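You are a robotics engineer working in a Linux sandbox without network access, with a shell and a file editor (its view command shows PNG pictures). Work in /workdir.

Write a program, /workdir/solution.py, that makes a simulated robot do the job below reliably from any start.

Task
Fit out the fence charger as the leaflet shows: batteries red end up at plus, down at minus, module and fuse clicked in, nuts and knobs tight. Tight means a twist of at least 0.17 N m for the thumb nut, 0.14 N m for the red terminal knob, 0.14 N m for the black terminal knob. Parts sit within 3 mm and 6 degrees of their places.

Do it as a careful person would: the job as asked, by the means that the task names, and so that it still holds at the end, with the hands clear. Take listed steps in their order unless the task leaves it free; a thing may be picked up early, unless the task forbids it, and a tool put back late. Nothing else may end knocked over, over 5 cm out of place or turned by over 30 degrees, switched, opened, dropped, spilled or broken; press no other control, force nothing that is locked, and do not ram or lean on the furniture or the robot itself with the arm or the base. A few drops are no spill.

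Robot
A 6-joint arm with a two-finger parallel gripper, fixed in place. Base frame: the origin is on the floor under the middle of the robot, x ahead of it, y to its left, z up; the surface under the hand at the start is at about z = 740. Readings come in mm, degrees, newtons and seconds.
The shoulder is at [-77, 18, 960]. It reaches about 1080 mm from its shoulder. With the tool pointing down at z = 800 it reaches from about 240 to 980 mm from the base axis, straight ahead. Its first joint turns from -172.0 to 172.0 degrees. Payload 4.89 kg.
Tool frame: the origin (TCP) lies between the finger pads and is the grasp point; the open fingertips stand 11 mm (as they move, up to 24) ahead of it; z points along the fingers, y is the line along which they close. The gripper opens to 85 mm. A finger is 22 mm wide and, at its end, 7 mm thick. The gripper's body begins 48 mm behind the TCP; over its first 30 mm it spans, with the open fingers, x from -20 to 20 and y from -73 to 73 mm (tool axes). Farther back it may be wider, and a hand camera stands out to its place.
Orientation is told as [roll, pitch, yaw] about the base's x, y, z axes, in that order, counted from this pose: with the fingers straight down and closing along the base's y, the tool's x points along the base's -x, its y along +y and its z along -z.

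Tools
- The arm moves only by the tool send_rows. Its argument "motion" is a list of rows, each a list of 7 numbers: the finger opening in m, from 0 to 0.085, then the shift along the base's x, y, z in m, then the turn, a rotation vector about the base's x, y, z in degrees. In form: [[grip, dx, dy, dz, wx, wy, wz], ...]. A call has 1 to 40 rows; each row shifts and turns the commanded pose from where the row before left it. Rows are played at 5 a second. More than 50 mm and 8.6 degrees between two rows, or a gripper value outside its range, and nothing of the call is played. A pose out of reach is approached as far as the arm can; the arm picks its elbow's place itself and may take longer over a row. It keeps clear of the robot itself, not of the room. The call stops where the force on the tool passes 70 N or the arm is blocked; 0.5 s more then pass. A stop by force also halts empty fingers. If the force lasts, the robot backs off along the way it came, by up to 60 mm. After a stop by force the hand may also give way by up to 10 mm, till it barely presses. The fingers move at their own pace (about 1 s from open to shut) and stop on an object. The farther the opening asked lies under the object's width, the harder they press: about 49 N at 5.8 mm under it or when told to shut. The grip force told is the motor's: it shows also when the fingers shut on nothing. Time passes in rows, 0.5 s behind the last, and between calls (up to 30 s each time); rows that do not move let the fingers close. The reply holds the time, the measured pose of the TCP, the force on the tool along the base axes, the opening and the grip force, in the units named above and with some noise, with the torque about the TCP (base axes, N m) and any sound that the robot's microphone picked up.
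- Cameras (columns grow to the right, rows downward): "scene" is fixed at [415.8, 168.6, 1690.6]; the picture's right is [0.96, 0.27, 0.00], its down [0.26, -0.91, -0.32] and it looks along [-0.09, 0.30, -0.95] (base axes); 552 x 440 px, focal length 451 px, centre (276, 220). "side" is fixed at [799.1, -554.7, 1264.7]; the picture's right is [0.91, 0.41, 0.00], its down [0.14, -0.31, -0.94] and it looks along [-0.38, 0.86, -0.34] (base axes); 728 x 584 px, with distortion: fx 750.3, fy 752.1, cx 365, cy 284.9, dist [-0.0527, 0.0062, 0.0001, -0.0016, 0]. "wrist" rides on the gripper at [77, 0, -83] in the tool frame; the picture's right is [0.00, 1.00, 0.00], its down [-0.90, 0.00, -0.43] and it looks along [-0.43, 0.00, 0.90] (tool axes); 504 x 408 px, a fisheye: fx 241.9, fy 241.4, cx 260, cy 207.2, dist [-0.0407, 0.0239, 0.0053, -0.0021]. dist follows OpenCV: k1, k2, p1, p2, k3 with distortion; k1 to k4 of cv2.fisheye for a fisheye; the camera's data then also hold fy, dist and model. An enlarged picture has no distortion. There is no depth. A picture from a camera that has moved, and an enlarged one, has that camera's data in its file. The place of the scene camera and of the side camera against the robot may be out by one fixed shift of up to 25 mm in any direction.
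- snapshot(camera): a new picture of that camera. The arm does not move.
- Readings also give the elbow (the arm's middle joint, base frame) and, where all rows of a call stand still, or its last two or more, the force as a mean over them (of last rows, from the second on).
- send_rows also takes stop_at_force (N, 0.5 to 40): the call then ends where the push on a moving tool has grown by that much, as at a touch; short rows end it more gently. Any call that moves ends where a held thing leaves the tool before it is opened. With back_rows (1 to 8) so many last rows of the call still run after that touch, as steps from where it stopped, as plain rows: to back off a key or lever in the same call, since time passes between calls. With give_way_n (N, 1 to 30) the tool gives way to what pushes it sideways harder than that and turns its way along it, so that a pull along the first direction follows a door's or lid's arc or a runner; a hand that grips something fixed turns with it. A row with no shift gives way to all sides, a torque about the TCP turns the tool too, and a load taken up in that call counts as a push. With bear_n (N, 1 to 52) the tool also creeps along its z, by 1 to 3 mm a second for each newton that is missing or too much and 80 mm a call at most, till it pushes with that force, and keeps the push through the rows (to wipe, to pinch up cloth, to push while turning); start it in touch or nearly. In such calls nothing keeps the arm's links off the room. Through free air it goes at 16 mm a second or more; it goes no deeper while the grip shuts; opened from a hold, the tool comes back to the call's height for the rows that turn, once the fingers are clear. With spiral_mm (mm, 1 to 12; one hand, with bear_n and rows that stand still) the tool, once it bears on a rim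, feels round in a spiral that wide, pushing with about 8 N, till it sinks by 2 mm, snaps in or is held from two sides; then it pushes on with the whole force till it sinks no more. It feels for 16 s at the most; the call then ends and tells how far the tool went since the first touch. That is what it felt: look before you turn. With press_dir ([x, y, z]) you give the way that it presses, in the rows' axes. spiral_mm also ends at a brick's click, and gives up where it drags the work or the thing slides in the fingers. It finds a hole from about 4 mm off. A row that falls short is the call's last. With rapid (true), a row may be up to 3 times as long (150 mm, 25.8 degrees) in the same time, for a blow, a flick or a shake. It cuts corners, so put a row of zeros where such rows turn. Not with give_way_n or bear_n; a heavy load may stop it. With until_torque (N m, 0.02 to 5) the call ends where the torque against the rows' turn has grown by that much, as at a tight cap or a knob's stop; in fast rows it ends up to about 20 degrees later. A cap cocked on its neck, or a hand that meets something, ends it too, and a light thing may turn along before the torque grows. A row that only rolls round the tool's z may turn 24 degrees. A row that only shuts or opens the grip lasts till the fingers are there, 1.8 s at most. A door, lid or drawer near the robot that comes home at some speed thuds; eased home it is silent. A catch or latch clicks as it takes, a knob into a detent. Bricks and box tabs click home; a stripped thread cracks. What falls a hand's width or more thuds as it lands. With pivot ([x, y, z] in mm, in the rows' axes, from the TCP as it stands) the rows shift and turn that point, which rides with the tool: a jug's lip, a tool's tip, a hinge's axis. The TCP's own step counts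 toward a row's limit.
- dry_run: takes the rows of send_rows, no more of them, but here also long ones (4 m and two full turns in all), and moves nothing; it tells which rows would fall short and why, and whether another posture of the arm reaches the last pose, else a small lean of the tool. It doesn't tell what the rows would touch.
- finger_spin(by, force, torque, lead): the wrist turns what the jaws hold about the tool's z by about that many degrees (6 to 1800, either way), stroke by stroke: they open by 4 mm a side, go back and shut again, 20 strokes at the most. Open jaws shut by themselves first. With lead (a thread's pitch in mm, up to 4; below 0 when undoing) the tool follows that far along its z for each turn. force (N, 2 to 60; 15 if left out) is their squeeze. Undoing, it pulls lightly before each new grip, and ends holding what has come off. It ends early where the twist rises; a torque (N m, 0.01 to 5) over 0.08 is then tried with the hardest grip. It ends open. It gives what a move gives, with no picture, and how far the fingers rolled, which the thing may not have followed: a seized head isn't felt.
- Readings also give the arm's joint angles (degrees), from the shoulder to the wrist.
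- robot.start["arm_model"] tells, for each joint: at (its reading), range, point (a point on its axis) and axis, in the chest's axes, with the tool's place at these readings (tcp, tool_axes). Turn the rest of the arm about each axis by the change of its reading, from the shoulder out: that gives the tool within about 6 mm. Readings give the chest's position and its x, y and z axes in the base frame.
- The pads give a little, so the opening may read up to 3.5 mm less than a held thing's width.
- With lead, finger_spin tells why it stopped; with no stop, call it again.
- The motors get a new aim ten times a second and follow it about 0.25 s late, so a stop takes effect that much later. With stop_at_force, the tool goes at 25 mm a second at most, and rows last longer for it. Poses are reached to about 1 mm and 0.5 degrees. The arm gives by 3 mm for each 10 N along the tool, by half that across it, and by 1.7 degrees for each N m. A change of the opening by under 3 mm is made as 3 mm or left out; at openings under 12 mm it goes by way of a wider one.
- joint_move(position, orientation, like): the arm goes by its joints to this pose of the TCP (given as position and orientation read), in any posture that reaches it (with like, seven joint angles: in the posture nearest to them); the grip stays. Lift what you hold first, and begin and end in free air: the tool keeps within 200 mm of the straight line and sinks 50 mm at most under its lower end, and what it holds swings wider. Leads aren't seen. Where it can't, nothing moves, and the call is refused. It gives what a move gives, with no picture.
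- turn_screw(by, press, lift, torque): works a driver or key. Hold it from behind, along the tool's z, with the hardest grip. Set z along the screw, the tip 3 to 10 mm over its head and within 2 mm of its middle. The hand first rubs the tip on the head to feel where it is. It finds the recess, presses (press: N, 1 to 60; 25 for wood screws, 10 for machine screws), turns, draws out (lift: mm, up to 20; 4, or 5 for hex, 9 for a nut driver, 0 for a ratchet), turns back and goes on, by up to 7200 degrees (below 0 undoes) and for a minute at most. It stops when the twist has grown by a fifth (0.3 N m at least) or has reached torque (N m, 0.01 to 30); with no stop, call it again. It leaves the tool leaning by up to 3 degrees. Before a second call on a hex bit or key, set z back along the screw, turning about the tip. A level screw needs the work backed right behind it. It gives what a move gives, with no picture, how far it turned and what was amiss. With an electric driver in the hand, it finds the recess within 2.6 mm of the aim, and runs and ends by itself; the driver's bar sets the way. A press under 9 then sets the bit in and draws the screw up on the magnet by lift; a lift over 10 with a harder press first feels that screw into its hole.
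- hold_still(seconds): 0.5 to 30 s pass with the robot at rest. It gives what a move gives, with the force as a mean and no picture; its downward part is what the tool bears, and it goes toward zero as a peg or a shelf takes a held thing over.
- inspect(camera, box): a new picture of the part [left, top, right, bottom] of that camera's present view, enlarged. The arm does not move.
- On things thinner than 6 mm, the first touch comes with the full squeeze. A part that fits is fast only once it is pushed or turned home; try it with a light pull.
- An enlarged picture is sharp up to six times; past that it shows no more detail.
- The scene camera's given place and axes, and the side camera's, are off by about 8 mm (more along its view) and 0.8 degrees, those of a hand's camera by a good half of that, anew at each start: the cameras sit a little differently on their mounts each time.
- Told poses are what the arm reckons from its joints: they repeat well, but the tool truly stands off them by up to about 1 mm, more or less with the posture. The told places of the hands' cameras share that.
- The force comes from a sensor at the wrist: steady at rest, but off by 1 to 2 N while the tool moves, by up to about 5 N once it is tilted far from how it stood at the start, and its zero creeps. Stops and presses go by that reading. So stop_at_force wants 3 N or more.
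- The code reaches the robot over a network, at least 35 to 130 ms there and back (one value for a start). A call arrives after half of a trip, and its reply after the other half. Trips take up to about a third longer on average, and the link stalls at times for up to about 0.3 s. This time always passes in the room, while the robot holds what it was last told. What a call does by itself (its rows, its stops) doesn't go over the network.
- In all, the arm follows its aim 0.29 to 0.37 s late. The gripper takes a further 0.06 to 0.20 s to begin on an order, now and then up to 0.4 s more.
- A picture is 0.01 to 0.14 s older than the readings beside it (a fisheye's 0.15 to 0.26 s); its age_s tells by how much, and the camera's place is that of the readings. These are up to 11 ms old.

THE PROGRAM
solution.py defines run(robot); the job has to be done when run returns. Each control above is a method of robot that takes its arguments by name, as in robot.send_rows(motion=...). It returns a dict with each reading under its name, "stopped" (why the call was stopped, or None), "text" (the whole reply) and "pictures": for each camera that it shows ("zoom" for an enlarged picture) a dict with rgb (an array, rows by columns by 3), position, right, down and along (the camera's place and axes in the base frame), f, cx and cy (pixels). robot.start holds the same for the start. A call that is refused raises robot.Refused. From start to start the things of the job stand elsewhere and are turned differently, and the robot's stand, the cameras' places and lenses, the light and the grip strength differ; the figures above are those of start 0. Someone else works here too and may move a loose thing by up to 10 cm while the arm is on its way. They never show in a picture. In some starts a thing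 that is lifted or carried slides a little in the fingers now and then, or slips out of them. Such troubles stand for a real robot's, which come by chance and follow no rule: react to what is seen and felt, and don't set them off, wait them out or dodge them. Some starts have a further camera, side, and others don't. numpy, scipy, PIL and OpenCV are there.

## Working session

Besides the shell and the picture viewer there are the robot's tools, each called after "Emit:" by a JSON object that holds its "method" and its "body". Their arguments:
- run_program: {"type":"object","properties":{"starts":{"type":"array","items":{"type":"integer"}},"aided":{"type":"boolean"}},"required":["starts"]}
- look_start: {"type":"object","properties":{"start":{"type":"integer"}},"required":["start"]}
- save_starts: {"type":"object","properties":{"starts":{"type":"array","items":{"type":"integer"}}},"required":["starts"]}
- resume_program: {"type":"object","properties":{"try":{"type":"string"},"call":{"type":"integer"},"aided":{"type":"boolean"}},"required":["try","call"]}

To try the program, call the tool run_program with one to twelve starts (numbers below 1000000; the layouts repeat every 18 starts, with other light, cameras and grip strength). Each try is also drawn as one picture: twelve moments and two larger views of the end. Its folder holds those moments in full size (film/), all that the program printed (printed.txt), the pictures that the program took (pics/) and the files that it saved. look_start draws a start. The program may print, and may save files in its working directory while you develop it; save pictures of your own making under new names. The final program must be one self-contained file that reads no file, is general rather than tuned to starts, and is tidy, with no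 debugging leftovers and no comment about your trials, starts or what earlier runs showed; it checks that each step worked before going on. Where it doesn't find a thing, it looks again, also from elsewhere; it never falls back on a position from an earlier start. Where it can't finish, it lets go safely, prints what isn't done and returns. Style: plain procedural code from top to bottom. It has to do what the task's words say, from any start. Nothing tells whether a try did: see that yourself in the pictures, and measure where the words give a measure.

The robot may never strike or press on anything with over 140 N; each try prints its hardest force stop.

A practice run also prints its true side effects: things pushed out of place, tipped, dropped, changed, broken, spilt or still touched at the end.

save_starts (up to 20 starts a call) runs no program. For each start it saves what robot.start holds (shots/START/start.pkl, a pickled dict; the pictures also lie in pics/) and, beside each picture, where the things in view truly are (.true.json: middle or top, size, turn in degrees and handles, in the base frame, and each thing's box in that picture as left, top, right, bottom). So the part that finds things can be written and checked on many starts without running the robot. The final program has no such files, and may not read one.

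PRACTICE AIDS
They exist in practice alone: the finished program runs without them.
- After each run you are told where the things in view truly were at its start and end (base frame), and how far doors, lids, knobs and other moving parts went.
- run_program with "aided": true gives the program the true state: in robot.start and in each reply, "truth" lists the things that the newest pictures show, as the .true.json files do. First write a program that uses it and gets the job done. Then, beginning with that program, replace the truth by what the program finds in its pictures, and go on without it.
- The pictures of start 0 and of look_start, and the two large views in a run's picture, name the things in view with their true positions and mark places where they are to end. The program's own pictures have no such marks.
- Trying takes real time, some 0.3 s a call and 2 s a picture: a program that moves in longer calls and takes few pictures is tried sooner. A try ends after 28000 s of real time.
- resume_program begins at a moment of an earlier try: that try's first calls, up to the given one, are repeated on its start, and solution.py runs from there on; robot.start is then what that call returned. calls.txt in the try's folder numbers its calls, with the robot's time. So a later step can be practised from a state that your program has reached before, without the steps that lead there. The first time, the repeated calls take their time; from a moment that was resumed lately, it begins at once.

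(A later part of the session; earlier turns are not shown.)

Emit:
{"method": "run_program", "body": {"starts": [206,207,208,209,210,211,212,213,214,215,222,221], "aided": true}}

```text
start 206: the program ran to its end; ended at 807 s after 372 calls; force stops 0; side effects: none; picture: runs/018_start206/film.png
truly, at the start (base frame, mm): fence charger case middle [287.0, 640.0, 785.0], turned 136.0 degrees; battery middle [8.0, 819.0, 762.0], turned -45.0 degrees; battery middle [47.0, 778.0, 762.0], turned -45.0 degrees; battery middle [86.0, 739.0, 762.0], turned -45.0 degrees; battery middle [73.0, 884.0, 762.0], turned -45.0 degrees; battery middle [113.0, 844.0, 762.0], turned -45.0 degrees; battery middle [151.0, 804.0, 762.0], turned -45.0 degrees; battery cover middle [539.0, 318.0, 761.0], turned -69.0 degrees; thumb nut middle [92.0, 510.0, 747.0], turned -5.0 degrees; thumb nut middle [251.0, 536.0, 747.0], turned -171.0 degrees; red terminal knob middle [329.0, 447.0, 751.0], turned 44.0 degrees; black terminal knob middle [106.0, 439.0, 751.0], turned -22.0 degrees; pulse module middle [460.0, 495.0, 770.0], turned -45.0 degrees; blade fuse middle [359.0, 329.0, 744.0], turned -33.0 degrees
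truly, at the end (base frame, mm): fence charger case middle [287.0, 640.0, 785.0], turned 136.0 degrees; battery middle [347.0, 548.0, 779.0], turned -172.0 degrees; battery middle [312.0, 648.0, 779.0], turned -157.0 degrees; battery middle [380.0, 582.0, 779.0], turned 170.0 degrees; battery middle [280.0, 615.0, 779.0], turned -167.0 degrees; battery middle [347.0, 615.0, 779.0], turned -166.0 degrees; battery middle [314.0, 581.0, 779.0], turned 151.0 degrees; battery cover middle [489.0, 231.0, 761.0], turned -80.0 degrees; thumb nut middle [92.0, 510.0, 747.0], turned -5.0 degrees; thumb nut middle [251.0, 536.0, 747.0], turned -171.0 degrees; red terminal knob middle [329.0, 447.0, 751.0], turned 44.0 degrees; black terminal knob middle [106.0, 439.0, 751.0], turned -22.0 degrees; pulse module middle [460.0, 495.0, 770.0], turned -45.0 degrees; blade fuse middle [359.0, 329.0, 744.0], turned -33.0 degrees; leaflet middle [531.0, 749.0, 873.0], turned -41.0 degrees
370 803s Stopped: no loose cover is to be seen.
372 806s Not done: cover, nut, nut, module, fuse, red knob, black knob
calls 372 clock 806.5 real 1161 cpu 217

start 207: the program ran to its end; ended at 749 s after 353 calls; force stops 0; side effects: none; picture: runs/018_start207/film.png
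truly, at the start (base frame, mm): fence charger case middle [513.0, 612.0, 785.0], turned -41.0 degrees; battery middle [220.0, 819.0, 762.0], turned -45.0 degrees; battery middle [259.0, 778.0, 762.0], turned -45.0 degrees; battery middle [298.0, 739.0, 762.0], turned -45.0 degrees; battery middle [285.0, 884.0, 762.0], turned -45.0 degrees; battery middle [325.0, 844.0, 762.0], turned -45.0 degrees; battery middle [363.0, 804.0, 762.0], turned -45.0 degrees; battery cover middle [748.0, 306.0, 761.0], turned 157.0 degrees; thumb nut middle [467.0, 510.0, 747.0], turned -50.0 degrees; thumb nut middle [315.0, 550.0, 747.0], turned 21.0 degrees; red terminal knob middle [447.0, 420.0, 751.0], turned -111.0 degrees; black terminal knob middle [487.0, 456.0, 751.0], turned -86.0 degrees; pulse module middle [674.0, 614.0, 755.0], turned -146.0 degrees; blade fuse middle [789.0, 540.0, 744.0], turned -56.0 degrees
truly, at the end (base frame, mm): fence charger case middle [513.0, 612.0, 785.0], turned -41.0 degrees; battery middle [518.0, 639.0, 779.0], turned -178.0 degrees; battery middle [482.0, 669.0, 779.0], turned 155.0 degrees; battery middle [416.0, 664.0, 779.0], turned 113.0 degrees; battery middle [447.0, 700.0, 779.0], turned 107.0 degrees; battery middle [452.0, 633.0, 779.0], turned 164.0 degrees; battery middle [488.0, 602.0, 779.0], turned 152.0 degrees; battery cover middle [672.0, 352.0, 769.0], turned 157.0 degrees; thumb nut middle [467.0, 510.0, 747.0], turned -50.0 degrees; thumb nut middle [315.0, 550.0, 747.0], turned 21.0 degrees; red terminal knob middle [447.0, 420.0, 751.0], turned -111.0 degrees; black terminal knob middle [487.0, 456.0, 751.0], turned -86.0 degrees; pulse module middle [674.0, 614.0, 755.0], turned -146.0 degrees; blade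 fuse middle [789.0, 540.0, 744.0], turned -56.0 degrees; leaflet middle [667.0, 859.0, 873.0], turned -39.0 degrees
351 746s Stopped: no loose cover is to be seen.
353 749s Not done: cover, nut, nut, module, fuse, red knob, black knob
calls 353 clock 749.0 real 1067 cpu 173

start 208: the program ran to its end; ended at 717 s after 337 calls; force stops 0; side effects: none; picture: runs/018_start208/film.png
truly, at the start (base frame, mm): fence charger case middle [312.0, 578.0, 785.0], turned 135.0 degrees; battery middle [43.0, 784.0, 762.0], turned -45.0 degrees; battery middle [82.0, 743.0, 762.0], turned -45.0 degrees; battery middle [121.0, 703.0, 762.0], turned -45.0 degrees; battery middle [108.0, 849.0, 762.0], turned -45.0 degrees; battery middle [148.0, 809.0, 762.0], turned -45.0 degrees; battery middle [187.0, 768.0, 762.0], turned -45.0 degrees; battery cover middle [612.0, 301.0, 761.0], turned 144.0 degrees; thumb nut middle [44.0, 560.0, 747.0], turned 57.0 degrees; thumb nut middle [166.0, 585.0, 747.0], turned -48.0 degrees; red terminal knob middle [317.0, 422.0, 751.0], turned -55.0 degrees; black terminal knob middle [282.0, 360.0, 751.0], turned 14.0 degrees; pulse module middle [495.0, 460.0, 770.0], turned -45.0 degrees; blade fuse middle [410.0, 337.0, 744.0], turned -35.0 degrees
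truly, at the end (base frame, mm): fence charger case middle [312.0, 578.0, 785.0], turned 135.0 degrees; battery middle [304.0, 553.0, 779.0], turned -166.0 degrees; battery middle [338.0, 520.0, 779.0], turned 116.0 degrees; battery middle [404.0, 520.0, 779.0], turned -32.0 degrees; battery middle [371.0, 487.0, 779.0], turned 143.0 degrees; battery middle [370.0, 553.0, 779.0], turned 176.0 degrees; battery middle [338.0, 587.0, 779.0], turned 104.0 degrees; battery cover middle [614.0, 300.0, 761.0], turned 143.0 degrees; thumb nut middle [44.0, 560.0, 747.0], turned 57.0 degrees; thumb nut middle [166.0, 585.0, 747.0], turned -48.0 degrees; red terminal knob middle [317.0, 422.0, 751.0], turned -55.0 degrees; black terminal knob middle [282.0, 360.0, 751.0], turned 14.0 degrees; pulse module middle [495.0, 460.0, 770.0], turned -45.0 degrees; blade fuse middle [410.0, 337.0, 744.0], turned -35.0 degrees; leaflet middle [567.0, 679.0, 873.0], turned -51.0 degrees
335 714s Stopped: no loose cover is to be seen.
337 717s Not done: cover, nut, nut, module, fuse, red knob, black knob
calls 337 clock 717.2 real 1053 cpu 180

start 209: the program ran to its end; ended at 722 s after 332 calls; force stops 0; side effects: none; picture: runs/018_start209/film.png
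truly, at the start (base frame, mm): fence charger case middle [419.0, 622.0, 785.0], turned -33.0 degrees; battery middle [114.0, 784.0, 762.0], turned -45.0 degrees; battery middle [153.0, 743.0, 762.0], turned -45.0 degrees; battery middle [192.0, 703.0, 762.0], turned -45.0 degrees; battery middle [179.0, 849.0, 762.0], turned -45.0 degrees; battery middle [219.0, 809.0, 762.0], turned -45.0 degrees; battery middle [257.0, 768.0, 762.0], turned -45.0 degrees; battery cover middle [479.0, 245.0, 761.0], turned -175.0 degrees; thumb nut middle [324.0, 526.0, 747.0], turned -44.0 degrees; thumb nut middle [264.0, 455.0, 747.0], turned -2.0 degrees; red terminal knob middle [274.0, 364.0, 751.0], turned 140.0 degrees; black terminal knob middle [388.0, 453.0, 751.0], turned 177.0 degrees; pulse module middle [637.0, 331.0, 755.0], turned -100.0 degrees; blade fuse middle [523.0, 417.0, 762.0], turned -45.0 degrees
truly, at the end (base frame, mm): fence charger case middle [419.0, 622.0, 785.0], turned -33.0 degrees; battery middle [422.0, 649.0, 779.0], turned -169.0 degrees; battery middle [381.0, 675.0, 779.0], turned 137.0 degrees; battery middle [317.0, 661.0, 779.0], turned 136.0 degrees; battery middle [356.0, 636.0, 779.0], turned 176.0 degrees; battery middle [342.0, 700.0, 779.0], turned 115.0 degrees; battery middle [396.0, 609.0, 779.0], turned 163.0 degrees; battery cover middle [436.0, 333.0, 761.0], turned -179.0 degrees; thumb nut middle [324.0, 526.0, 747.0], turned -44.0 degrees; thumb nut middle [264.0, 455.0, 747.0], turned -2.0 degrees; red terminal knob middle [274.0, 364.0, 751.0], turned 140.0 degrees; black terminal knob middle [388.0, 453.0, 751.0], turned 177.0 degrees; pulse module middle [637.0, 331.0, 755.0], turned -100.0 degrees; blade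 fuse middle [523.0, 417.0, 762.0], turned -45.0 degrees; leaflet middle [634.0, 716.0, 873.0], turned -42.0 degrees
330 719s Stopped: no loose cover is to be seen.
332 722s Not done: cover, nut, nut, module, fuse, red knob, black knob
calls 332 clock 721.9 real 1045 cpu 174

start 210: the program ran to its end; ended at 558 s after 262 calls; force stops 0; side effects: fence cell on the floor; picture: runs/018_start210/film.png
truly, at the start (base frame, mm): fence charger case middle [360.0, 633.0, 785.0], turned 118.0 degrees; battery middle [79.0, 819.0, 762.0], turned -45.0 degrees; battery middle [117.0, 778.0, 762.0], turned -45.0 degrees; battery middle [157.0, 739.0, 762.0], turned -45.0 degrees; battery middle [144.0, 884.0, 762.0], turned -45.0 degrees; battery middle [184.0, 844.0, 762.0], turned -45.0 degrees; battery middle [222.0, 804.0, 762.0], turned -45.0 degrees; battery cover middle [546.0, 311.0, 761.0], turned -109.0 degrees; thumb nut middle [165.0, 515.0, 747.0], turned 12.0 degrees; thumb nut middle [209.0, 538.0, 747.0], turned -116.0 degrees; red terminal knob middle [320.0, 474.0, 751.0], turned -11.0 degrees; black terminal knob middle [224.0, 388.0, 751.0], turned 140.0 degrees; pulse module middle [530.0, 495.0, 770.0], turned -45.0 degrees; blade fuse middle [300.0, 388.0, 744.0], turned -58.0 degrees
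truly, at the end (base frame, mm): fence charger case middle [360.0, 633.0, 785.0], turned 118.0 degrees; battery middle [-144.0, 206.0, 16.0], turned -48.0 degrees; battery middle [386.0, 633.0, 779.0], turned 174.0 degrees; battery middle [430.0, 550.0, 779.0], turned 157.0 degrees; battery middle [409.0, 591.0, 779.0], turned 161.0 degrees; battery middle [345.0, 610.0, 779.0], turned 177.0 degrees; battery middle [367.0, 569.0, 779.0], turned 151.0 degrees; battery cover middle [546.0, 311.0, 761.0], turned -109.0 degrees; thumb nut middle [165.0, 515.0, 747.0], turned 12.0 degrees; thumb nut middle [209.0, 538.0, 747.0], turned -116.0 degrees; red terminal knob middle [320.0, 474.0, 751.0], turned -11.0 degrees; black terminal knob middle [224.0, 388.0, 751.0], turned 140.0 degrees; pulse module middle [530.0, 495.0, 770.0], turned -45.0 degrees; blade fuse middle [300.0, 388.0, 744.0], turned -58.0 degrees; leaflet middle [579.0, 769.0, 873.0], turned -43.0 degrees
260 555s Stopped: no loose battery is to be seen.
262 558s Not done: battery, cover, nut, nut, module, fuse, red knob, black knob
calls 262 clock 558.3 real 807 cpu 130

start 211: the program ran to its end; ended at 785 s after 357 calls; force stops 0; side effects: none; picture: runs/018_start211/film.png
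truly, at the start (base frame, mm): fence charger case middle [478.0, 648.0, 785.0], turned -52.0 degrees; battery middle [149.0, 819.0, 762.0], turned -45.0 degrees; battery middle [188.0, 778.0, 762.0], turned -45.0 degrees; battery middle [228.0, 739.0, 762.0], turned -45.0 degrees; battery middle [214.0, 884.0, 762.0], turned -45.0 degrees; battery middle [254.0, 844.0, 762.0], turned -45.0 degrees; battery middle [293.0, 804.0, 762.0], turned -45.0 degrees; battery cover middle [723.0, 307.0, 761.0], turned -123.0 degrees; thumb nut middle [232.0, 502.0, 747.0], turned -36.0 degrees; thumb nut middle [414.0, 488.0, 747.0], turned -39.0 degrees; red terminal knob middle [324.0, 505.0, 751.0], turned 42.0 degrees; black terminal knob middle [463.0, 416.0, 751.0], turned -122.0 degrees; pulse module middle [627.0, 369.0, 755.0], turned -32.0 degrees; blade fuse middle [399.0, 378.0, 744.0], turned -111.0 degrees
truly, at the end (base frame, mm): fence charger case middle [478.0, 648.0, 785.0], turned -52.0 degrees; battery middle [431.0, 747.0, 779.0], turned 84.0 degrees; battery middle [394.0, 718.0, 779.0], turned -124.0 degrees; battery middle [461.0, 709.0, 779.0], turned -155.0 degrees; battery middle [423.0, 680.0, 779.0], turned 170.0 degrees; battery middle [489.0, 672.0, 779.0], turned 171.0 degrees; battery middle [453.0, 643.0, 779.0], turned 141.0 degrees; battery cover middle [724.0, 304.0, 761.0], turned -124.0 degrees; thumb nut middle [232.0, 502.0, 747.0], turned -36.0 degrees; thumb nut middle [414.0, 488.0, 747.0], turned -39.0 degrees; red terminal knob middle [324.0, 505.0, 751.0], turned 42.0 degrees; black terminal knob middle [463.0, 416.0, 751.0], turned -122.0 degrees; pulse module middle [627.0, 369.0, 755.0], turned -32.0 degrees; blade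 fuse middle [399.0, 378.0, 744.0], turned -111.0 degrees; leaflet middle [573.0, 869.0, 873.0], turned -50.0 degrees
355 782s Stopped: no loose cover is to be seen.
357 785s Not done: cover, nut, nut, module, fuse, red knob, black knob
calls 357 clock 784.6 real 1097 cpu 189

start 212: the program ran to its end; ended at 1683 s after 791 calls; force stops 0; side effects: none; picture: runs/018_start212/film.png
truly, at the start (base frame, mm): fence charger case middle [336.0, 711.0, 785.0], turned -38.0 degrees; battery middle [79.0, 890.0, 762.0], turned -45.0 degrees; battery middle [117.0, 849.0, 762.0], turned -45.0 degrees; battery middle [157.0, 809.0, 762.0], turned -45.0 degrees; battery middle [144.0, 955.0, 762.0], turned -45.0 degrees; battery middle [184.0, 915.0, 762.0], turned -45.0 degrees; battery middle [222.0, 874.0, 762.0], turned -45.0 degrees; battery cover middle [709.0, 533.0, 761.0], turned 74.0 degrees; thumb nut middle [147.0, 577.0, 747.0], turned -135.0 degrees; thumb nut middle [199.0, 567.0, 747.0], turned 113.0 degrees; red terminal knob middle [239.0, 501.0, 751.0], turned 78.0 degrees; black terminal knob middle [296.0, 528.0, 751.0], turned 79.0 degrees; pulse module middle [530.0, 566.0, 770.0], turned -45.0 degrees; blade fuse middle [349.0, 397.0, 744.0], turned 12.0 degrees
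truly, at the end (base frame, mm): fence charger case middle [336.0, 711.0, 785.0], turned -38.0 degrees; battery middle [266.0, 795.0, 779.0], turned -168.0 degrees; battery middle [312.0, 701.0, 779.0], turned 169.0 degrees; battery middle [237.0, 759.0, 779.0], turned -125.0 degrees; battery middle [340.0, 737.0, 779.0], turned 176.0 degrees; battery middle [274.0, 730.0, 779.0], turned 151.0 degrees; battery middle [303.0, 766.0, 779.0], turned 141.0 degrees; battery cover middle [289.0, 749.0, 809.0], turned -38.0 degrees; thumb nut middle [229.0, 795.0, 821.0], turned -116.0 degrees; thumb nut middle [348.0, 701.0, 821.0], turned 78.0 degrees; red terminal knob middle [364.0, 640.0, 805.0], turned -131.0 degrees; black terminal knob middle [296.0, 528.0, 751.0], turned 79.0 degrees; pulse module middle [447.0, 664.0, 802.0], turned 142.0 degrees; blade fuse middle [405.0, 698.0, 794.0], turned -38.0 degrees; leaflet middle [429.0, 935.0, 873.0], turned -41.0 degrees
789 1681s Stopped: the red knob could not be fitted.
791 1683s Not done: red knob, black knob
calls 791 clock 1683.0 real 1903 cpu 323

start 213: the program ran to its end; ended at 567 s after 267 calls; force stops 0; side effects: fence cell on the floor; picture: runs/018_start213/film.png
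truly, at the start (base frame, mm): fence charger case middle [334.0, 616.0, 785.0], turned -34.0 degrees; battery middle [44.0, 784.0, 762.0], turned -45.0 degrees; battery middle [82.0, 743.0, 762.0], turned -45.0 degrees; battery middle [122.0, 703.0, 762.0], turned -45.0 degrees; battery middle [109.0, 849.0, 762.0], turned -45.0 degrees; battery middle [148.0, 809.0, 762.0], turned -45.0 degrees; battery middle [187.0, 768.0, 762.0], turned -45.0 degrees; battery cover middle [621.0, 339.0, 761.0], turned -177.0 degrees; thumb nut middle [146.0, 624.0, 747.0], turned -43.0 degrees; thumb nut middle [227.0, 493.0, 747.0], turned 58.0 degrees; red terminal knob middle [320.0, 445.0, 751.0], turned -134.0 degrees; black terminal knob middle [303.0, 393.0, 751.0], turned 159.0 degrees; pulse module middle [517.0, 404.0, 755.0], turned -140.0 degrees; blade fuse middle [441.0, 333.0, 744.0], turned -3.0 degrees
truly, at the end (base frame, mm): fence charger case middle [334.0, 616.0, 785.0], turned -34.0 degrees; battery middle [336.0, 643.0, 779.0], turned -171.0 degrees; battery middle [232.0, 655.0, 779.0], turned 163.0 degrees; battery middle [-129.0, 244.0, 17.0], turned 150.0 degrees; battery middle [258.0, 695.0, 779.0], turned 113.0 degrees; battery middle [271.0, 630.0, 779.0], turned 174.0 degrees; battery middle [297.0, 669.0, 779.0], turned 156.0 degrees; battery cover middle [621.0, 339.0, 761.0], turned -177.0 degrees; thumb nut middle [146.0, 624.0, 747.0], turned -43.0 degrees; thumb nut middle [227.0, 493.0, 747.0], turned 58.0 degrees; red terminal knob middle [320.0, 445.0, 751.0], turned -134.0 degrees; black terminal knob middle [303.0, 393.0, 751.0], turned 159.0 degrees; pulse module middle [517.0, 404.0, 755.0], turned -140.0 degrees; blade fuse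 middle [441.0, 333.0, 744.0], turned -3.0 degrees; leaflet middle [555.0, 729.0, 873.0], turned -49.0 degrees
265 564s Stopped: no loose battery is to be seen.
267 567s Not done: battery, cover, nut, nut, module, fuse, red knob, black knob
calls 267 clock 567.3 real 781 cpu 136

start 214: the program ran to its end; ended at 779 s after 355 calls; force stops 0; side effects: none; picture: runs/018_start214/film.png
truly, at the start (base frame, mm): fence charger case middle [458.0, 636.0, 785.0], turned -37.0 degrees; battery middle [149.0, 819.0, 762.0], turned -45.0 degrees; battery middle [188.0, 778.0, 762.0], turned -45.0 degrees; battery middle [228.0, 739.0, 762.0], turned -45.0 degrees; battery middle [214.0, 884.0, 762.0], turned -45.0 degrees; battery middle [254.0, 844.0, 762.0], turned -45.0 degrees; battery middle [293.0, 804.0, 762.0], turned -45.0 degrees; battery cover middle [625.0, 258.0, 761.0], turned 121.0 degrees; thumb nut middle [161.0, 590.0, 747.0], turned -21.0 degrees; thumb nut middle [358.0, 540.0, 747.0], turned -72.0 degrees; red terminal knob middle [425.0, 507.0, 751.0], turned -142.0 degrees; black terminal knob middle [324.0, 444.0, 751.0], turned 92.0 degrees; pulse module middle [601.0, 495.0, 770.0], turned -45.0 degrees; blade fuse middle [559.0, 453.0, 762.0], turned -45.0 degrees; tree spindle middle [810.0, 173.0, 854.0], turned -45.0 degrees; pillar middle [887.0, 301.0, 834.0], turned -45.0 degrees
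truly, at the end (base frame, mm): fence charger case middle [458.0, 636.0, 785.0], turned -37.0 degrees; battery middle [387.0, 720.0, 779.0], turned 95.0 degrees; battery middle [424.0, 691.0, 779.0], turned 96.0 degrees; battery middle [462.0, 663.0, 779.0], turned -1.0 degrees; battery middle [434.0, 625.0, 779.0], turned -8.0 degrees; battery middle [396.0, 654.0, 779.0], turned 141.0 degrees; battery middle [359.0, 681.0, 779.0], turned -160.0 degrees; battery cover middle [624.0, 259.0, 761.0], turned 120.0 degrees; thumb nut middle [161.0, 590.0, 747.0], turned -21.0 degrees; thumb nut middle [359.0, 538.0, 747.0], turned -74.0 degrees; red terminal knob middle [425.0, 507.0, 751.0], turned -142.0 degrees; black terminal knob middle [324.0, 444.0, 751.0], turned 92.0 degrees; pulse module middle [601.0, 495.0, 770.0], turned -45.0 degrees; blade fuse middle [559.0, 453.0, 762.0], turned -45.0 degrees; leaflet middle [598.0, 820.0, 873.0], turned -43.0 degrees
353 776s Stopped: no loose cover is to be seen.
355 779s Not done: cover, nut, nut, module, fuse, red knob, black knob
calls 355 clock 779.4 real 1086 cpu 186

start 215: the program ran to its end; ended at 2116 s after 881 calls; force stops 0; side effects: none; picture: runs/018_start215/film.png
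truly, at the start (base frame, mm): fence charger case middle [628.0, 121.0, 785.0], turned -89.0 degrees; battery middle [535.0, 473.0, 762.0], turned -90.0 degrees; battery middle [533.0, 417.0, 762.0], turned -90.0 degrees; battery middle [533.0, 361.0, 762.0], turned -90.0 degrees; battery middle [627.0, 473.0, 762.0], turned -90.0 degrees; battery middle [627.0, 417.0, 762.0], turned -90.0 degrees; battery middle [625.0, 361.0, 762.0], turned -90.0 degrees; battery cover middle [695.0, -210.0, 761.0], turned 15.0 degrees; thumb nut middle [477.0, 312.0, 747.0], turned -88.0 degrees; thumb nut middle [404.0, 212.0, 747.0], turned -164.0 degrees; red terminal knob middle [403.0, 145.0, 751.0], turned -73.0 degrees; black terminal knob middle [502.0, 92.0, 751.0], turned 22.0 degrees; pulse module middle [625.0, -75.0, 770.0], turned -90.0 degrees; blade fuse middle [565.0, -75.0, 762.0], turned -90.0 degrees
truly, at the end (base frame, mm): fence charger case middle [628.0, 121.0, 785.0], turned -89.0 degrees; battery middle [650.0, 135.0, 779.0], turned 135.0 degrees; battery middle [601.0, 227.0, 779.0], turned 104.0 degrees; battery middle [604.0, 133.0, 779.0], turned 49.0 degrees; battery middle [603.0, 181.0, 779.0], turned 136.0 degrees; battery middle [648.0, 229.0, 779.0], turned 60.0 degrees; battery middle [650.0, 182.0, 779.0], turned 93.0 degrees; battery cover middle [626.0, 180.0, 809.0], turned -89.0 degrees; thumb nut middle [628.0, 105.0, 821.0], turned 128.0 degrees; thumb nut middle [452.0, 184.0, 747.0], turned 111.0 degrees; red terminal knob middle [403.0, 145.0, 751.0], turned -73.0 degrees; black terminal knob middle [502.0, 92.0, 751.0], turned 22.0 degrees; pulse module middle [625.0, -75.0, 770.0], turned -90.0 degrees; blade fuse middle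 [565.0, -75.0, 762.0], turned -90.0 degrees; leaflet middle [847.0, 160.0, 873.0], turned -99.0 degrees
878 2102s Stopped: the nut could not be fitted.
881 2116s Not done: nut, module, fuse, red knob, black knob
calls 881 clock 2116.2 real 2201 cpu 602

start 222: the program ran to its end; ended at 1107 s after 479 calls; force stops 0; side effects: none; picture: runs/018_start222/film.png
truly, at the start (base frame, mm): fence charger case middle [613.0, 201.0, 785.0], turned -82.0 degrees; battery middle [535.0, 523.0, 762.0], turned -90.0 degrees; battery middle [533.0, 467.0, 762.0], turned -90.0 degrees; battery middle [533.0, 411.0, 762.0], turned -90.0 degrees; battery middle [627.0, 523.0, 762.0], turned -90.0 degrees; battery middle [627.0, 467.0, 762.0], turned -90.0 degrees; battery middle [625.0, 411.0, 762.0], turned -90.0 degrees; battery cover middle [549.0, -232.0, 761.0], turned -160.0 degrees; thumb nut middle [320.0, 186.0, 747.0], turned -55.0 degrees; thumb nut middle [439.0, 256.0, 747.0], turned 129.0 degrees; red terminal knob middle [471.0, 53.0, 751.0], turned 94.0 degrees; black terminal knob middle [446.0, 134.0, 751.0], turned -72.0 degrees; pulse module middle [696.0, 8.0, 755.0], turned -69.0 degrees; blade fuse middle [491.0, -5.0, 744.0], turned -50.0 degrees
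truly, at the end (base frame, mm): fence charger case middle [613.0, 201.0, 785.0], turned -82.0 degrees; battery middle [635.0, 218.0, 779.0], turned 140.0 degrees; battery middle [574.0, 304.0, 779.0], turned 109.0 degrees; battery middle [629.0, 264.0, 779.0], turned 146.0 degrees; battery middle [581.0, 257.0, 779.0], turned 155.0 degrees; battery middle [621.0, 311.0, 779.0], turned 50.0 degrees; battery middle [588.0, 211.0, 779.0], turned 96.0 degrees; battery cover middle [604.0, 260.0, 809.0], turned 98.0 degrees; thumb nut middle [390.0, 192.0, 750.0], turned -47.0 degrees; thumb nut middle [594.0, 336.0, 821.0], turned 76.0 degrees; red terminal knob middle [471.0, 53.0, 751.0], turned 94.0 degrees; black terminal knob middle [446.0, 134.0, 751.0], turned -72.0 degrees; pulse module middle [696.0, 8.0, 755.0], turned -69.0 degrees; blade fuse middle [491.0, -5.0, 744.0], turned -50.0 degrees; leaflet middle [843.0, 117.0, 873.0], turned -95.0 degrees
477 1103s Stopped: no loose nut is to be seen.
479 1107s Not done: nut, module, fuse, red knob, black knob
calls 479 clock 1106.6 real 1347 cpu 230

start 221: the program ran to its end; ended at 774 s after 339 calls; force stops 0; side effects: none; picture: runs/018_start221/film.png
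truly, at the start (base frame, mm): fence charger case middle [588.0, 258.0, 785.0], turned 108.0 degrees; battery middle [535.0, 573.0, 762.0], turned -90.0 degrees; battery middle [533.0, 517.0, 762.0], turned -90.0 degrees; battery middle [533.0, 461.0, 762.0], turned -90.0 degrees; battery middle [627.0, 573.0, 762.0], turned -90.0 degrees; battery middle [627.0, 517.0, 762.0], turned -90.0 degrees; battery middle [625.0, 461.0, 762.0], turned -90.0 degrees; battery cover middle [455.0, -177.0, 761.0], turned -46.0 degrees; thumb nut middle [449.0, 327.0, 747.0], turned -140.0 degrees; thumb nut middle [398.0, 304.0, 747.0], turned 91.0 degrees; red terminal knob middle [392.0, 212.0, 751.0], turned 24.0 degrees; black terminal knob middle [453.0, 23.0, 751.0], turned 129.0 degrees; pulse module middle [671.0, -57.0, 755.0], turned 180.0 degrees; blade fuse middle [556.0, -42.0, 744.0], turned -66.0 degrees
truly, at the end (base frame, mm): fence charger case middle [588.0, 258.0, 785.0], turned 108.0 degrees; battery middle [569.0, 239.0, 779.0], turned 108.0 degrees; battery middle [644.0, 163.0, 779.0], turned 159.0 degrees; battery middle [584.0, 193.0, 779.0], turned 133.0 degrees; battery middle [600.0, 148.0, 779.0], turned 47.0 degrees; battery middle [629.0, 208.0, 779.0], turned 153.0 degrees; battery middle [614.0, 252.0, 779.0], turned 61.0 degrees; battery cover middle [458.0, -136.0, 761.0], turned -49.0 degrees; thumb nut middle [449.0, 327.0, 747.0], turned -140.0 degrees; thumb nut middle [398.0, 304.0, 747.0], turned 91.0 degrees; red terminal knob middle [392.0, 212.0, 751.0], turned 24.0 degrees; black terminal knob middle [453.0, 23.0, 751.0], turned 129.0 degrees; pulse module middle [671.0, -57.0, 755.0], turned 180.0 degrees; blade fuse middle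 [556.0, -42.0, 744.0], turned -66.0 degrees; leaflet middle [869.0, 146.0, 873.0], turned -87.0 degrees
337 770s Stopped: no loose cover is to be seen.
339 773s Not done: cover, nut, nut, module, fuse, red knob, black knob
calls 339 clock 773.4 real 1071 cpu 176
```

```bash
cd /workdir; for s in 206 207 208 209 211 214 221; do echo "== $s"; grep "examined cover" runs/018_start$s/log.txt | head -2 | cut -c1-150; done; for s in 210 213; do echo "== $s"; grep -B1 -A1 CHAOS runs/018_start$s/log.txt | cut -c1-120; done; echo == 212; grep -v "push\|stroke\|tighten \|  case\|  hold" runs/018_start212/log.txt | cut -c1-150 | sed -n '/fit (.red/,$p' | head -24; echo == 215; grep -v "push\|stroke\|tighten \|  case\|  hold" runs/018_start215/log.txt | cut -c1-150 | sed -n '/fitted nut/,$p' | head -36; echo == 222;  grep -v "push\|stroke\|tighten \|  case\|  hold" runs/018_start222/log.txt | cut -c1-150 | sed -n '/fitted nut/,$p' | head
```

```text
== 206
299 612s   examined cover [525.4 320.7 754.1] [ 0.   -0.01  1.  ] 0.94 was [525.6 321.3 753.6] [0. 0. 1.] 0.99
314 653s   examined cover [488.5 231.1 754.1] [ 0.    0.02 -1.  ] 0.96 was [489.2 231.5 753.6] [0. 0. 1.] 1.0
== 207
295 608s   examined cover [672.2 352.1 762.3] [-0.    0.18 -0.98] 1.0 was [674.5 352.1 753.8] [0. 0. 1.] 0.59
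327 684s   examined cover [672.4 352.  762.6] [-0.    0.18 -0.98] 1.0 was [670.8 354.1 753.8] [0. 0. 1.] 0.73
== 208
279 586s   examined cover [612.1 301.4 753.3] [-0.  0. -1.] 0.94 was [612.2 301.2 753. ] [0. 0. 1.] 1.0
311 660s   examined cover [612.2 301.2 753.2] [ 0.   -0.01 -1.  ] 1.0 was [612.2 300.9 753. ] [0. 0. 1.] 1.0
== 209
274 579s   examined cover [436.6 332.8 754.2] [-0.    0.01 -1.  ] 0.99 was [436.7 332.9 753.9] [0. 0. 1.] 1.0
306 656s   examined cover [436.7 332.9 754.4] [-0.    0.01 -1.  ] 0.99 was [436.6 332.9 753.9] [0. 0. 1.] 1.0
== 211
299 646s   examined cover [723.4 303.  753.3] [ 0.  0. -1.] 0.99 was [723.8 303.  753. ] [0. 0. 1.] 1.0
331 722s   examined cover [723.5 303.1 753.4] [ 0. -0. -1.] 0.99 was [723.6 303.  753. ] [0. 0. 1.] 1.0
== 214
297 638s   examined cover [623.9 258.9 754.2] [ 0. -0. -1.] 0.99 was [622.7 257.7 753.6] [0. 0. 1.] 0.99
329 714s   examined cover [623.8 258.8 754.4] [ 0.   -0.01 -1.  ] 0.97 was [624.2 258.8 753.6] [0. 0. 1.] 0.98
== 221
281 623s   examined cover [ 457.3 -136.6  753.9] [-0. -0. -1.] 1.0 was [ 457.5 -136.6  753.2] [0. 0. 1.] 1.0
313 705s   examined cover [ 457.4 -136.5  753.8] [-0. -0. -1.] 1.0 was [ 457.7 -136.6  753.2] [0. 0. 1.] 1.0
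== 210
34 66s   gripped battery gap 33.3 force [-1.5 -1.1  0.1] touched False
37 69s CHAOS drop battery 2 6
38 72s Trying again: the battery slipped out of the fingers.
--
57 122s   gripped battery gap 32.8 force [-1.5 -1.7 -1.3] touched False
59 124s CHAOS drop battery 1 4
60 127s Trying again: the battery slipped out of the fingers.
== 213
35 66s   gripped battery gap 32.9 force [-1.  -0.1 -0.5] touched False
37 67s CHAOS drop battery 0 4
38 70s Trying again: the battery slipped out of the fingers.
--
58 124s   gripped battery gap 32.9 force [-1.2 -0.6  0.3] touched False
61 126s CHAOS drop battery 3 7
62 130s Trying again: the battery slipped out of the fingers.
== 212
638 1356s == fit ('red knob',)
640 1359s red knob at [240. 502. 754.] 0.95 grip 25 41 0.0 lean 0 rest False
642 1362s   close look [-0.3  0.2  0.   0.   0.  -3. ] 0.88
651 1377s   gripped red knob gap 25.2 force [ 0.   0.  -0.2] touched False
653 1378s CHAOS drop red knob 0 4
654 1382s Trying again: the red knob slipped out of the fingers.
667 1404s   examined red knob [235.8 502.2 753.7] [0.01 0.   1.  ] 0.85 was [235.7 502.2 754.2] [0. 0. 1.] 0.97
667 1404s red knob at [236. 502. 754.] 0.85 grip 25 41 0.2 lean 0 rest True
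669 1434s   close look [ 0.1  0.2  0.  -0.   0.   0.5] 0.9
678 1449s   gripped red knob gap 24.8 force [ 0.1 -0.2 -0.8] touched False
696 1479s   examined red knob [157.9 547.6 753.4] [0.01 0.01 1.  ] 0.87 was [157.8 547.6 754.2] [0. 0. 1.] 0.95
696 1479s red knob at [158. 548. 753.] 0.87 grip 25 41 0.2 lean 1 rest True
698 1508s   close look [-0.1  0.3  0.  -0.  -0.   0.9] 0.94
704 1520s   gripped red knob gap 25.2 force [ 0.2 -0.1 -0.7] touched False
723 1552s   examined red knob [363.5 486.1 753.6] [0.01 0.   1.  ] 0.87 was [363.6 486.2 754.2] [0. 0. 1.] 0.92
723 1552s red knob at [364. 486. 754.] 0.87 grip 25 41 0.1 lean 0 rest True
725 1581s   close look [ 0.1 -0.1  0.  -0.  -0.  -0.5] 0.88
732 1592s   gripped red knob gap 24.8 force [ 0.2  0.5 -0.4] touched False
750 1623s   examined red knob [513.8 418.2 753.5] [0. 0. 1.] 0.86 was [513.9 418.4 754.2] [0. 0. 1.] 0.92
750 1623s red knob at [514. 418. 753.] 0.86 grip 25 41 9.0 lean 25 rest False
752 1636s   close look [ 0.5 -0.2  0.   0.  -0.  -5.7] 0.92
756 1645s   gripped red knob gap 25.2 force [-0.6 -0.1 -1.1] touched False
763 1658s   try 0 in by 9.4 True force [-0.2 -0.   0.4] off [0.3 0.3] 
764 1659s Trying again: there is no room to turn the red knob.
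== 215
468 1017s fitted nut
468 1017s == fit ('nut',)
476 1033s   examined nut [452.  182.9 745.5] [ 0. -0. -1.] 0.77 was [451.1 182.4 749.6] [0. 0. 1.] 0.91
476 1033s Trying again: there is no room to grip the nut.
488 1066s   examined nut [452.1 182.8 745.7] [0. 0. 1.] 0.75 was [451.6 181.9 749.6] [0. 0. 1.] 0.9
514 1126s   examined nut [ 686.1 -522.4  778.7] [-0.72 -0.69 -0.02] 0.39 was [ 696.8 -525.5  752.1] [0. 1. 0.] 0.66
528 1164s   examined nut [452.1 182.9 745.4] [ 0.    0.01 -1.  ] 0.76 was [452.2 182.7 745.6] [ 0.  0. -1.] 0.89
528 1164s Trying again: there is no room to grip the nut.
541 1196s   examined nut [451.9 182.9 745.5] [ 0.  0. -1.] 0.77 was [451.2 183.1 749.6] [0. 0. 1.] 0.9
541 1196s Trying again: there is no room to grip the nut.
553 1226s   examined nut [451.9 182.9 745.6] [ 0. -0. -1.] 0.77 was [451.1 182.7 749.6] [0. 0. 1.] 0.89
553 1226s Trying again: there is no room to grip the nut.
565 1258s   examined nut [452.  182.9 745.6] [ 0.  0. -1.] 0.76 was [452.  182.8 745.6] [ 0.  0. -1.] 0.87
565 1258s Trying again: there is no room to grip the nut.
578 1290s   examined nut [452.  183.  745.4] [ 0.  0. -1.] 0.75 was [451.9 182.6 745.6] [ 0.  0. -1.] 0.87
578 1290s Trying again: there is no room to grip the nut.
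591 1324s   examined nut [451.9 182.7 745.7] [ 0. -0. -1.] 0.74 was [451.2 182.6 749.6] [0. 0. 1.] 0.91
591 1324s Trying again: there is no room to grip the nut.
603 1356s   examined nut [452.1 182.9 745.5] [ 0. -0. -1.] 0.76 was [452.1 182.7 745.6] [ 0.  0. -1.] 0.87
603 1356s Trying again: there is no room to grip the nut.
616 1389s   examined nut [452.1 183.  745.7] [0.02 0.01 1.  ] 0.74 was [452.1 182.9 745.6] [ 0.  0. -1.] 0.87
640 1447s   examined nut [ 692.8 -517.   778.9] [ 0.04  1.   -0.  ] 0.41 was [ 687.  -533.1  752.1] [0. 1. 0.] 0.49
650 1473s   examined nut [ 686.2 -522.   778.2] [ 0.02  1.   -0.06] 0.36 was [ 689.4 -529.   752.1] [0. 1. 0.] 0.53
658 1495s   examined nut [ 687.9 -564.3  775.5] [ 0.08 -1.   -0.  ] 0.34 was [ 691.1 -571.8  752.1] [0. 1. 0.] 0.67
672 1536s   examined nut [ 688.9 -520.3  772.7] [-0.99  0.11 -0.04] 0.36 was [ 695.2 -518.6  752.1] [0. 1. 0.] 0.65
680 1561s   examined nut [ 687.2 -561.4  788.7] [ 0.35  0.94 -0.02] 0.35 was [ 718.5 -564.6  752.1] [0. 1. 0.] 0.5
688 1587s   examined nut [452.  183.  745.5] [ 0. -0. -1.] 0.76 was [452.  182.8 745.6] [ 0.  0. -1.] 0.87
688 1587s Trying again: there is no room to grip the nut.
701 1619s   examined nut [452.  182.8 745.3] [-0.  0. -1.] 0.76 was [451.2 182.7 749.6] [0. 0. 1.] 0.88
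701 1619s Trying again: there is no room to grip the nut.
713 1651s   examined nut [452.1 182.9 745.4] [ 0.  0. -1.] 0.75 was [451.3 182.  749.6] [0. 0. 1.] 0.88
713 1651s Trying again: there is no room to grip the nut.
725 1681s   examined nut [452.  183.  745.5] [0.01 0.01 1.  ] 0.73 was [452.1 182.7 745.6] [ 0.  0. -1.] 0.9
749 1738s   examined nut [ 687.9 -564.2  775.3] [ 0.9  -0.43  0.01] 0.34 was [ 688.4 -572.7  752.1] [0. 1. 0.] 0.6
765 1780s   examined nut [452.1 182.9 745.5] [ 0. -0. -1.] 0.76 was [451.7 182.6 745.6] [ 0.  0. -1.] 0.88
765 1780s Trying again: there is no room to grip the nut.
== 222
397 908s fitted nut
397 908s == fit ('nut',)
405 926s   examined nut [388.5 193.3 751.1] [-0.47 -0.88  0.06] 0.32 was [387.2 192.7 751.6] [0. 1. 0.] 0.46
437 997s   examined nut [388.6 193.4 751.5] [-0.04  1.    0.01] 0.33 was [387.2 193.4 751.6] [0. 1. 0.] 0.43
461 1054s   examined nut [ 690.3 -366.5  767.2] [ 0.38  0.9  -0.23] 0.28 was [ 703.9 -361.   751.6] [0. 1. 0.] 0.48
469 1080s   examined nut [ 692.  -464.3  779.7] [-0.02  1.   -0.03] 0.31 was [ 695.8 -465.5  751.6] [0. 1. 0.] 0.61
477 1103s Stopped: no loose nut is to be seen.
479 1107s Not done: nut, module, fuse, red knob, black knob
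```

```bash
cd /workdir; wc -l p1.py p2.py final_v1.py; cat solution.py; cat ed.py build.py; cat dev.py
```

```text
   594 p1.py
  1116 p2.py
  1581 final_v1.py
  3291 total
import sys; sys.path.insert(0,'/workdir')
import dev, core
def run(robot):
    dev.CHAOS.update({'battery':2,'cover':1,'nut':1,'module':1,'fuse':1,'red knob':1,'black knob':1})
    dev.go(robot)
def edit(path,*pairs):
    s=open(path).read()
    for a,b in zip(pairs[::2],pairs[1::2]):
        assert s.count(a)==1,(s.count(a),a)
        s=s.replace(a,b)
    open(path,'w').write(s)
    open('/workdir/core.py','w').write(open('/workdir/p1.py').read()+open('/workdir/p2.py').read())
def between(path,a,b,new):
    s=open(path).read(); assert s.count(a)==1,(s.count(a),a); i=s.index(a); j=s.index(b,i+1)
    open(path,'w').write(s[:i]+new+s[j:]); edit(path)
import re,py_compile,sys
src=open('p1.py').read()+open('p2.py').read()
out='\n'.join(l for l in src.split('\n') if not l.rstrip().endswith('# dbg'))
open('final.py','w').write(out)
py_compile.compile('final.py',doraise=True)
print(len(out.split('\n')),'lines; long:',[i+1 for i,l in enumerate(out.split('\n')) if len(l)>120])
"""Development wrapper: logs calls and state."""
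import pickle,time,copy,builtins,traceback,sys,os
import numpy as np
import core
from core import W
CHAOS={}; RNG=np.random.default_rng(); LOG=[]; ECHO=[]; N=[0]; T0=[time.time()]; CLOCK=[0.]
def state():
    s={k:v for k,v in W.items() if k not in('robot','lens','things')}
    s['things']=[dict(t,view=None) for t in W.get('things',[])]
    return copy.deepcopy(s)
class Proxy:
    def __init__(s,robot): s.r=robot; s.start=robot.start; s.Refused=robot.Refused
    def __getattr__(s,name):
        f=getattr(s.r,name)
        def call(**k):
            by=[x.name for x in traceback.extract_stack()[-5:-1]]
            if name=='send_rows' and W.get('held') and CHAOS.get(W['held']['kind']) and (('travel' in by and len(k['motion'])>4) or (by[-2]=='pick_up' and len(k['motion'])==4 and RNG.random()<.4)):
                CHAOS[W['held']['kind']]-=1; m=[list(x) for x in k['motion']]; i=int(RNG.integers(0,min(len(m)-2,5))); g=m[0][0]
                m=m[:i+4]
                for x in m[i:]: x[0]=min(.085,W['held']['width']/1000+.01)
                f(motion=m); N[0]+=1; k=dict(motion=[[g,0,0,0,0,0,0]]*3); core.print('CHAOS drop',W['held']['kind'],i,len(m))
            r=f(**k); N[0]+=1; CLOCK[0]=r.get('clock',CLOCK[0])
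            e=dict(n=N[0],name=name,args={a:b for a,b in k.items() if a!='motion'},rows=len(k.get('motion',[])),reply={a:b for a,b in r.items() if a not in('pictures','text')},by=[x.name for x in traceback.extract_stack()[-5:-1]])
            if name in('inspect','snapshot'): e['state']=state()
            if r.get('stopped') or r.get('heard'): e['text']=r['text']
            LOG.append(e); return r
        return call
def go(robot,resume=None):
    out=open('log.txt','w')
    def pr(*a):
        line=f'{N[0]} {CLOCK[0]:.0f}s '+' '.join(str(x) for x in a); out.write(line+'\n'); out.flush()
        if str(a[0]).startswith(('Trying','Stopped','The hand','Not done','Done')) and (ECHO.append(1) or len(ECHO)<1 or not str(a[0]).startswith('Trying')): builtins.print(line)
    core.print=pr
    np.set_printoptions(suppress=True,precision=2,linewidth=200)
    fit=core.fit
    def logged(*a):
        LOG.append(dict(n=N[0],name='fit',state=state())); pr('== fit',a); pickle.dump(LOG,open('log.pkl','wb')); return fit(*a)
    core.fit=logged
    p=Proxy(robot); LOG.append(dict(n=0,name='start',reply={'truth':robot.start.get('truth')}))
    try:
        if resume: resume(p)
        else: core.run(p)
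    except Exception:
        pr('Stopped: CRASH',traceback.format_exc()[-900:])
    finally:
        LOG.append(dict(n=N[0],name='end',state=state())); pickle.dump(LOG,open('log.pkl','wb')); core.fit=fit
        builtins.print('calls',N[0],'clock',CLOCK[0],'real',round(time.time()-T0[0]),'cpu',round(time.process_time()))
```

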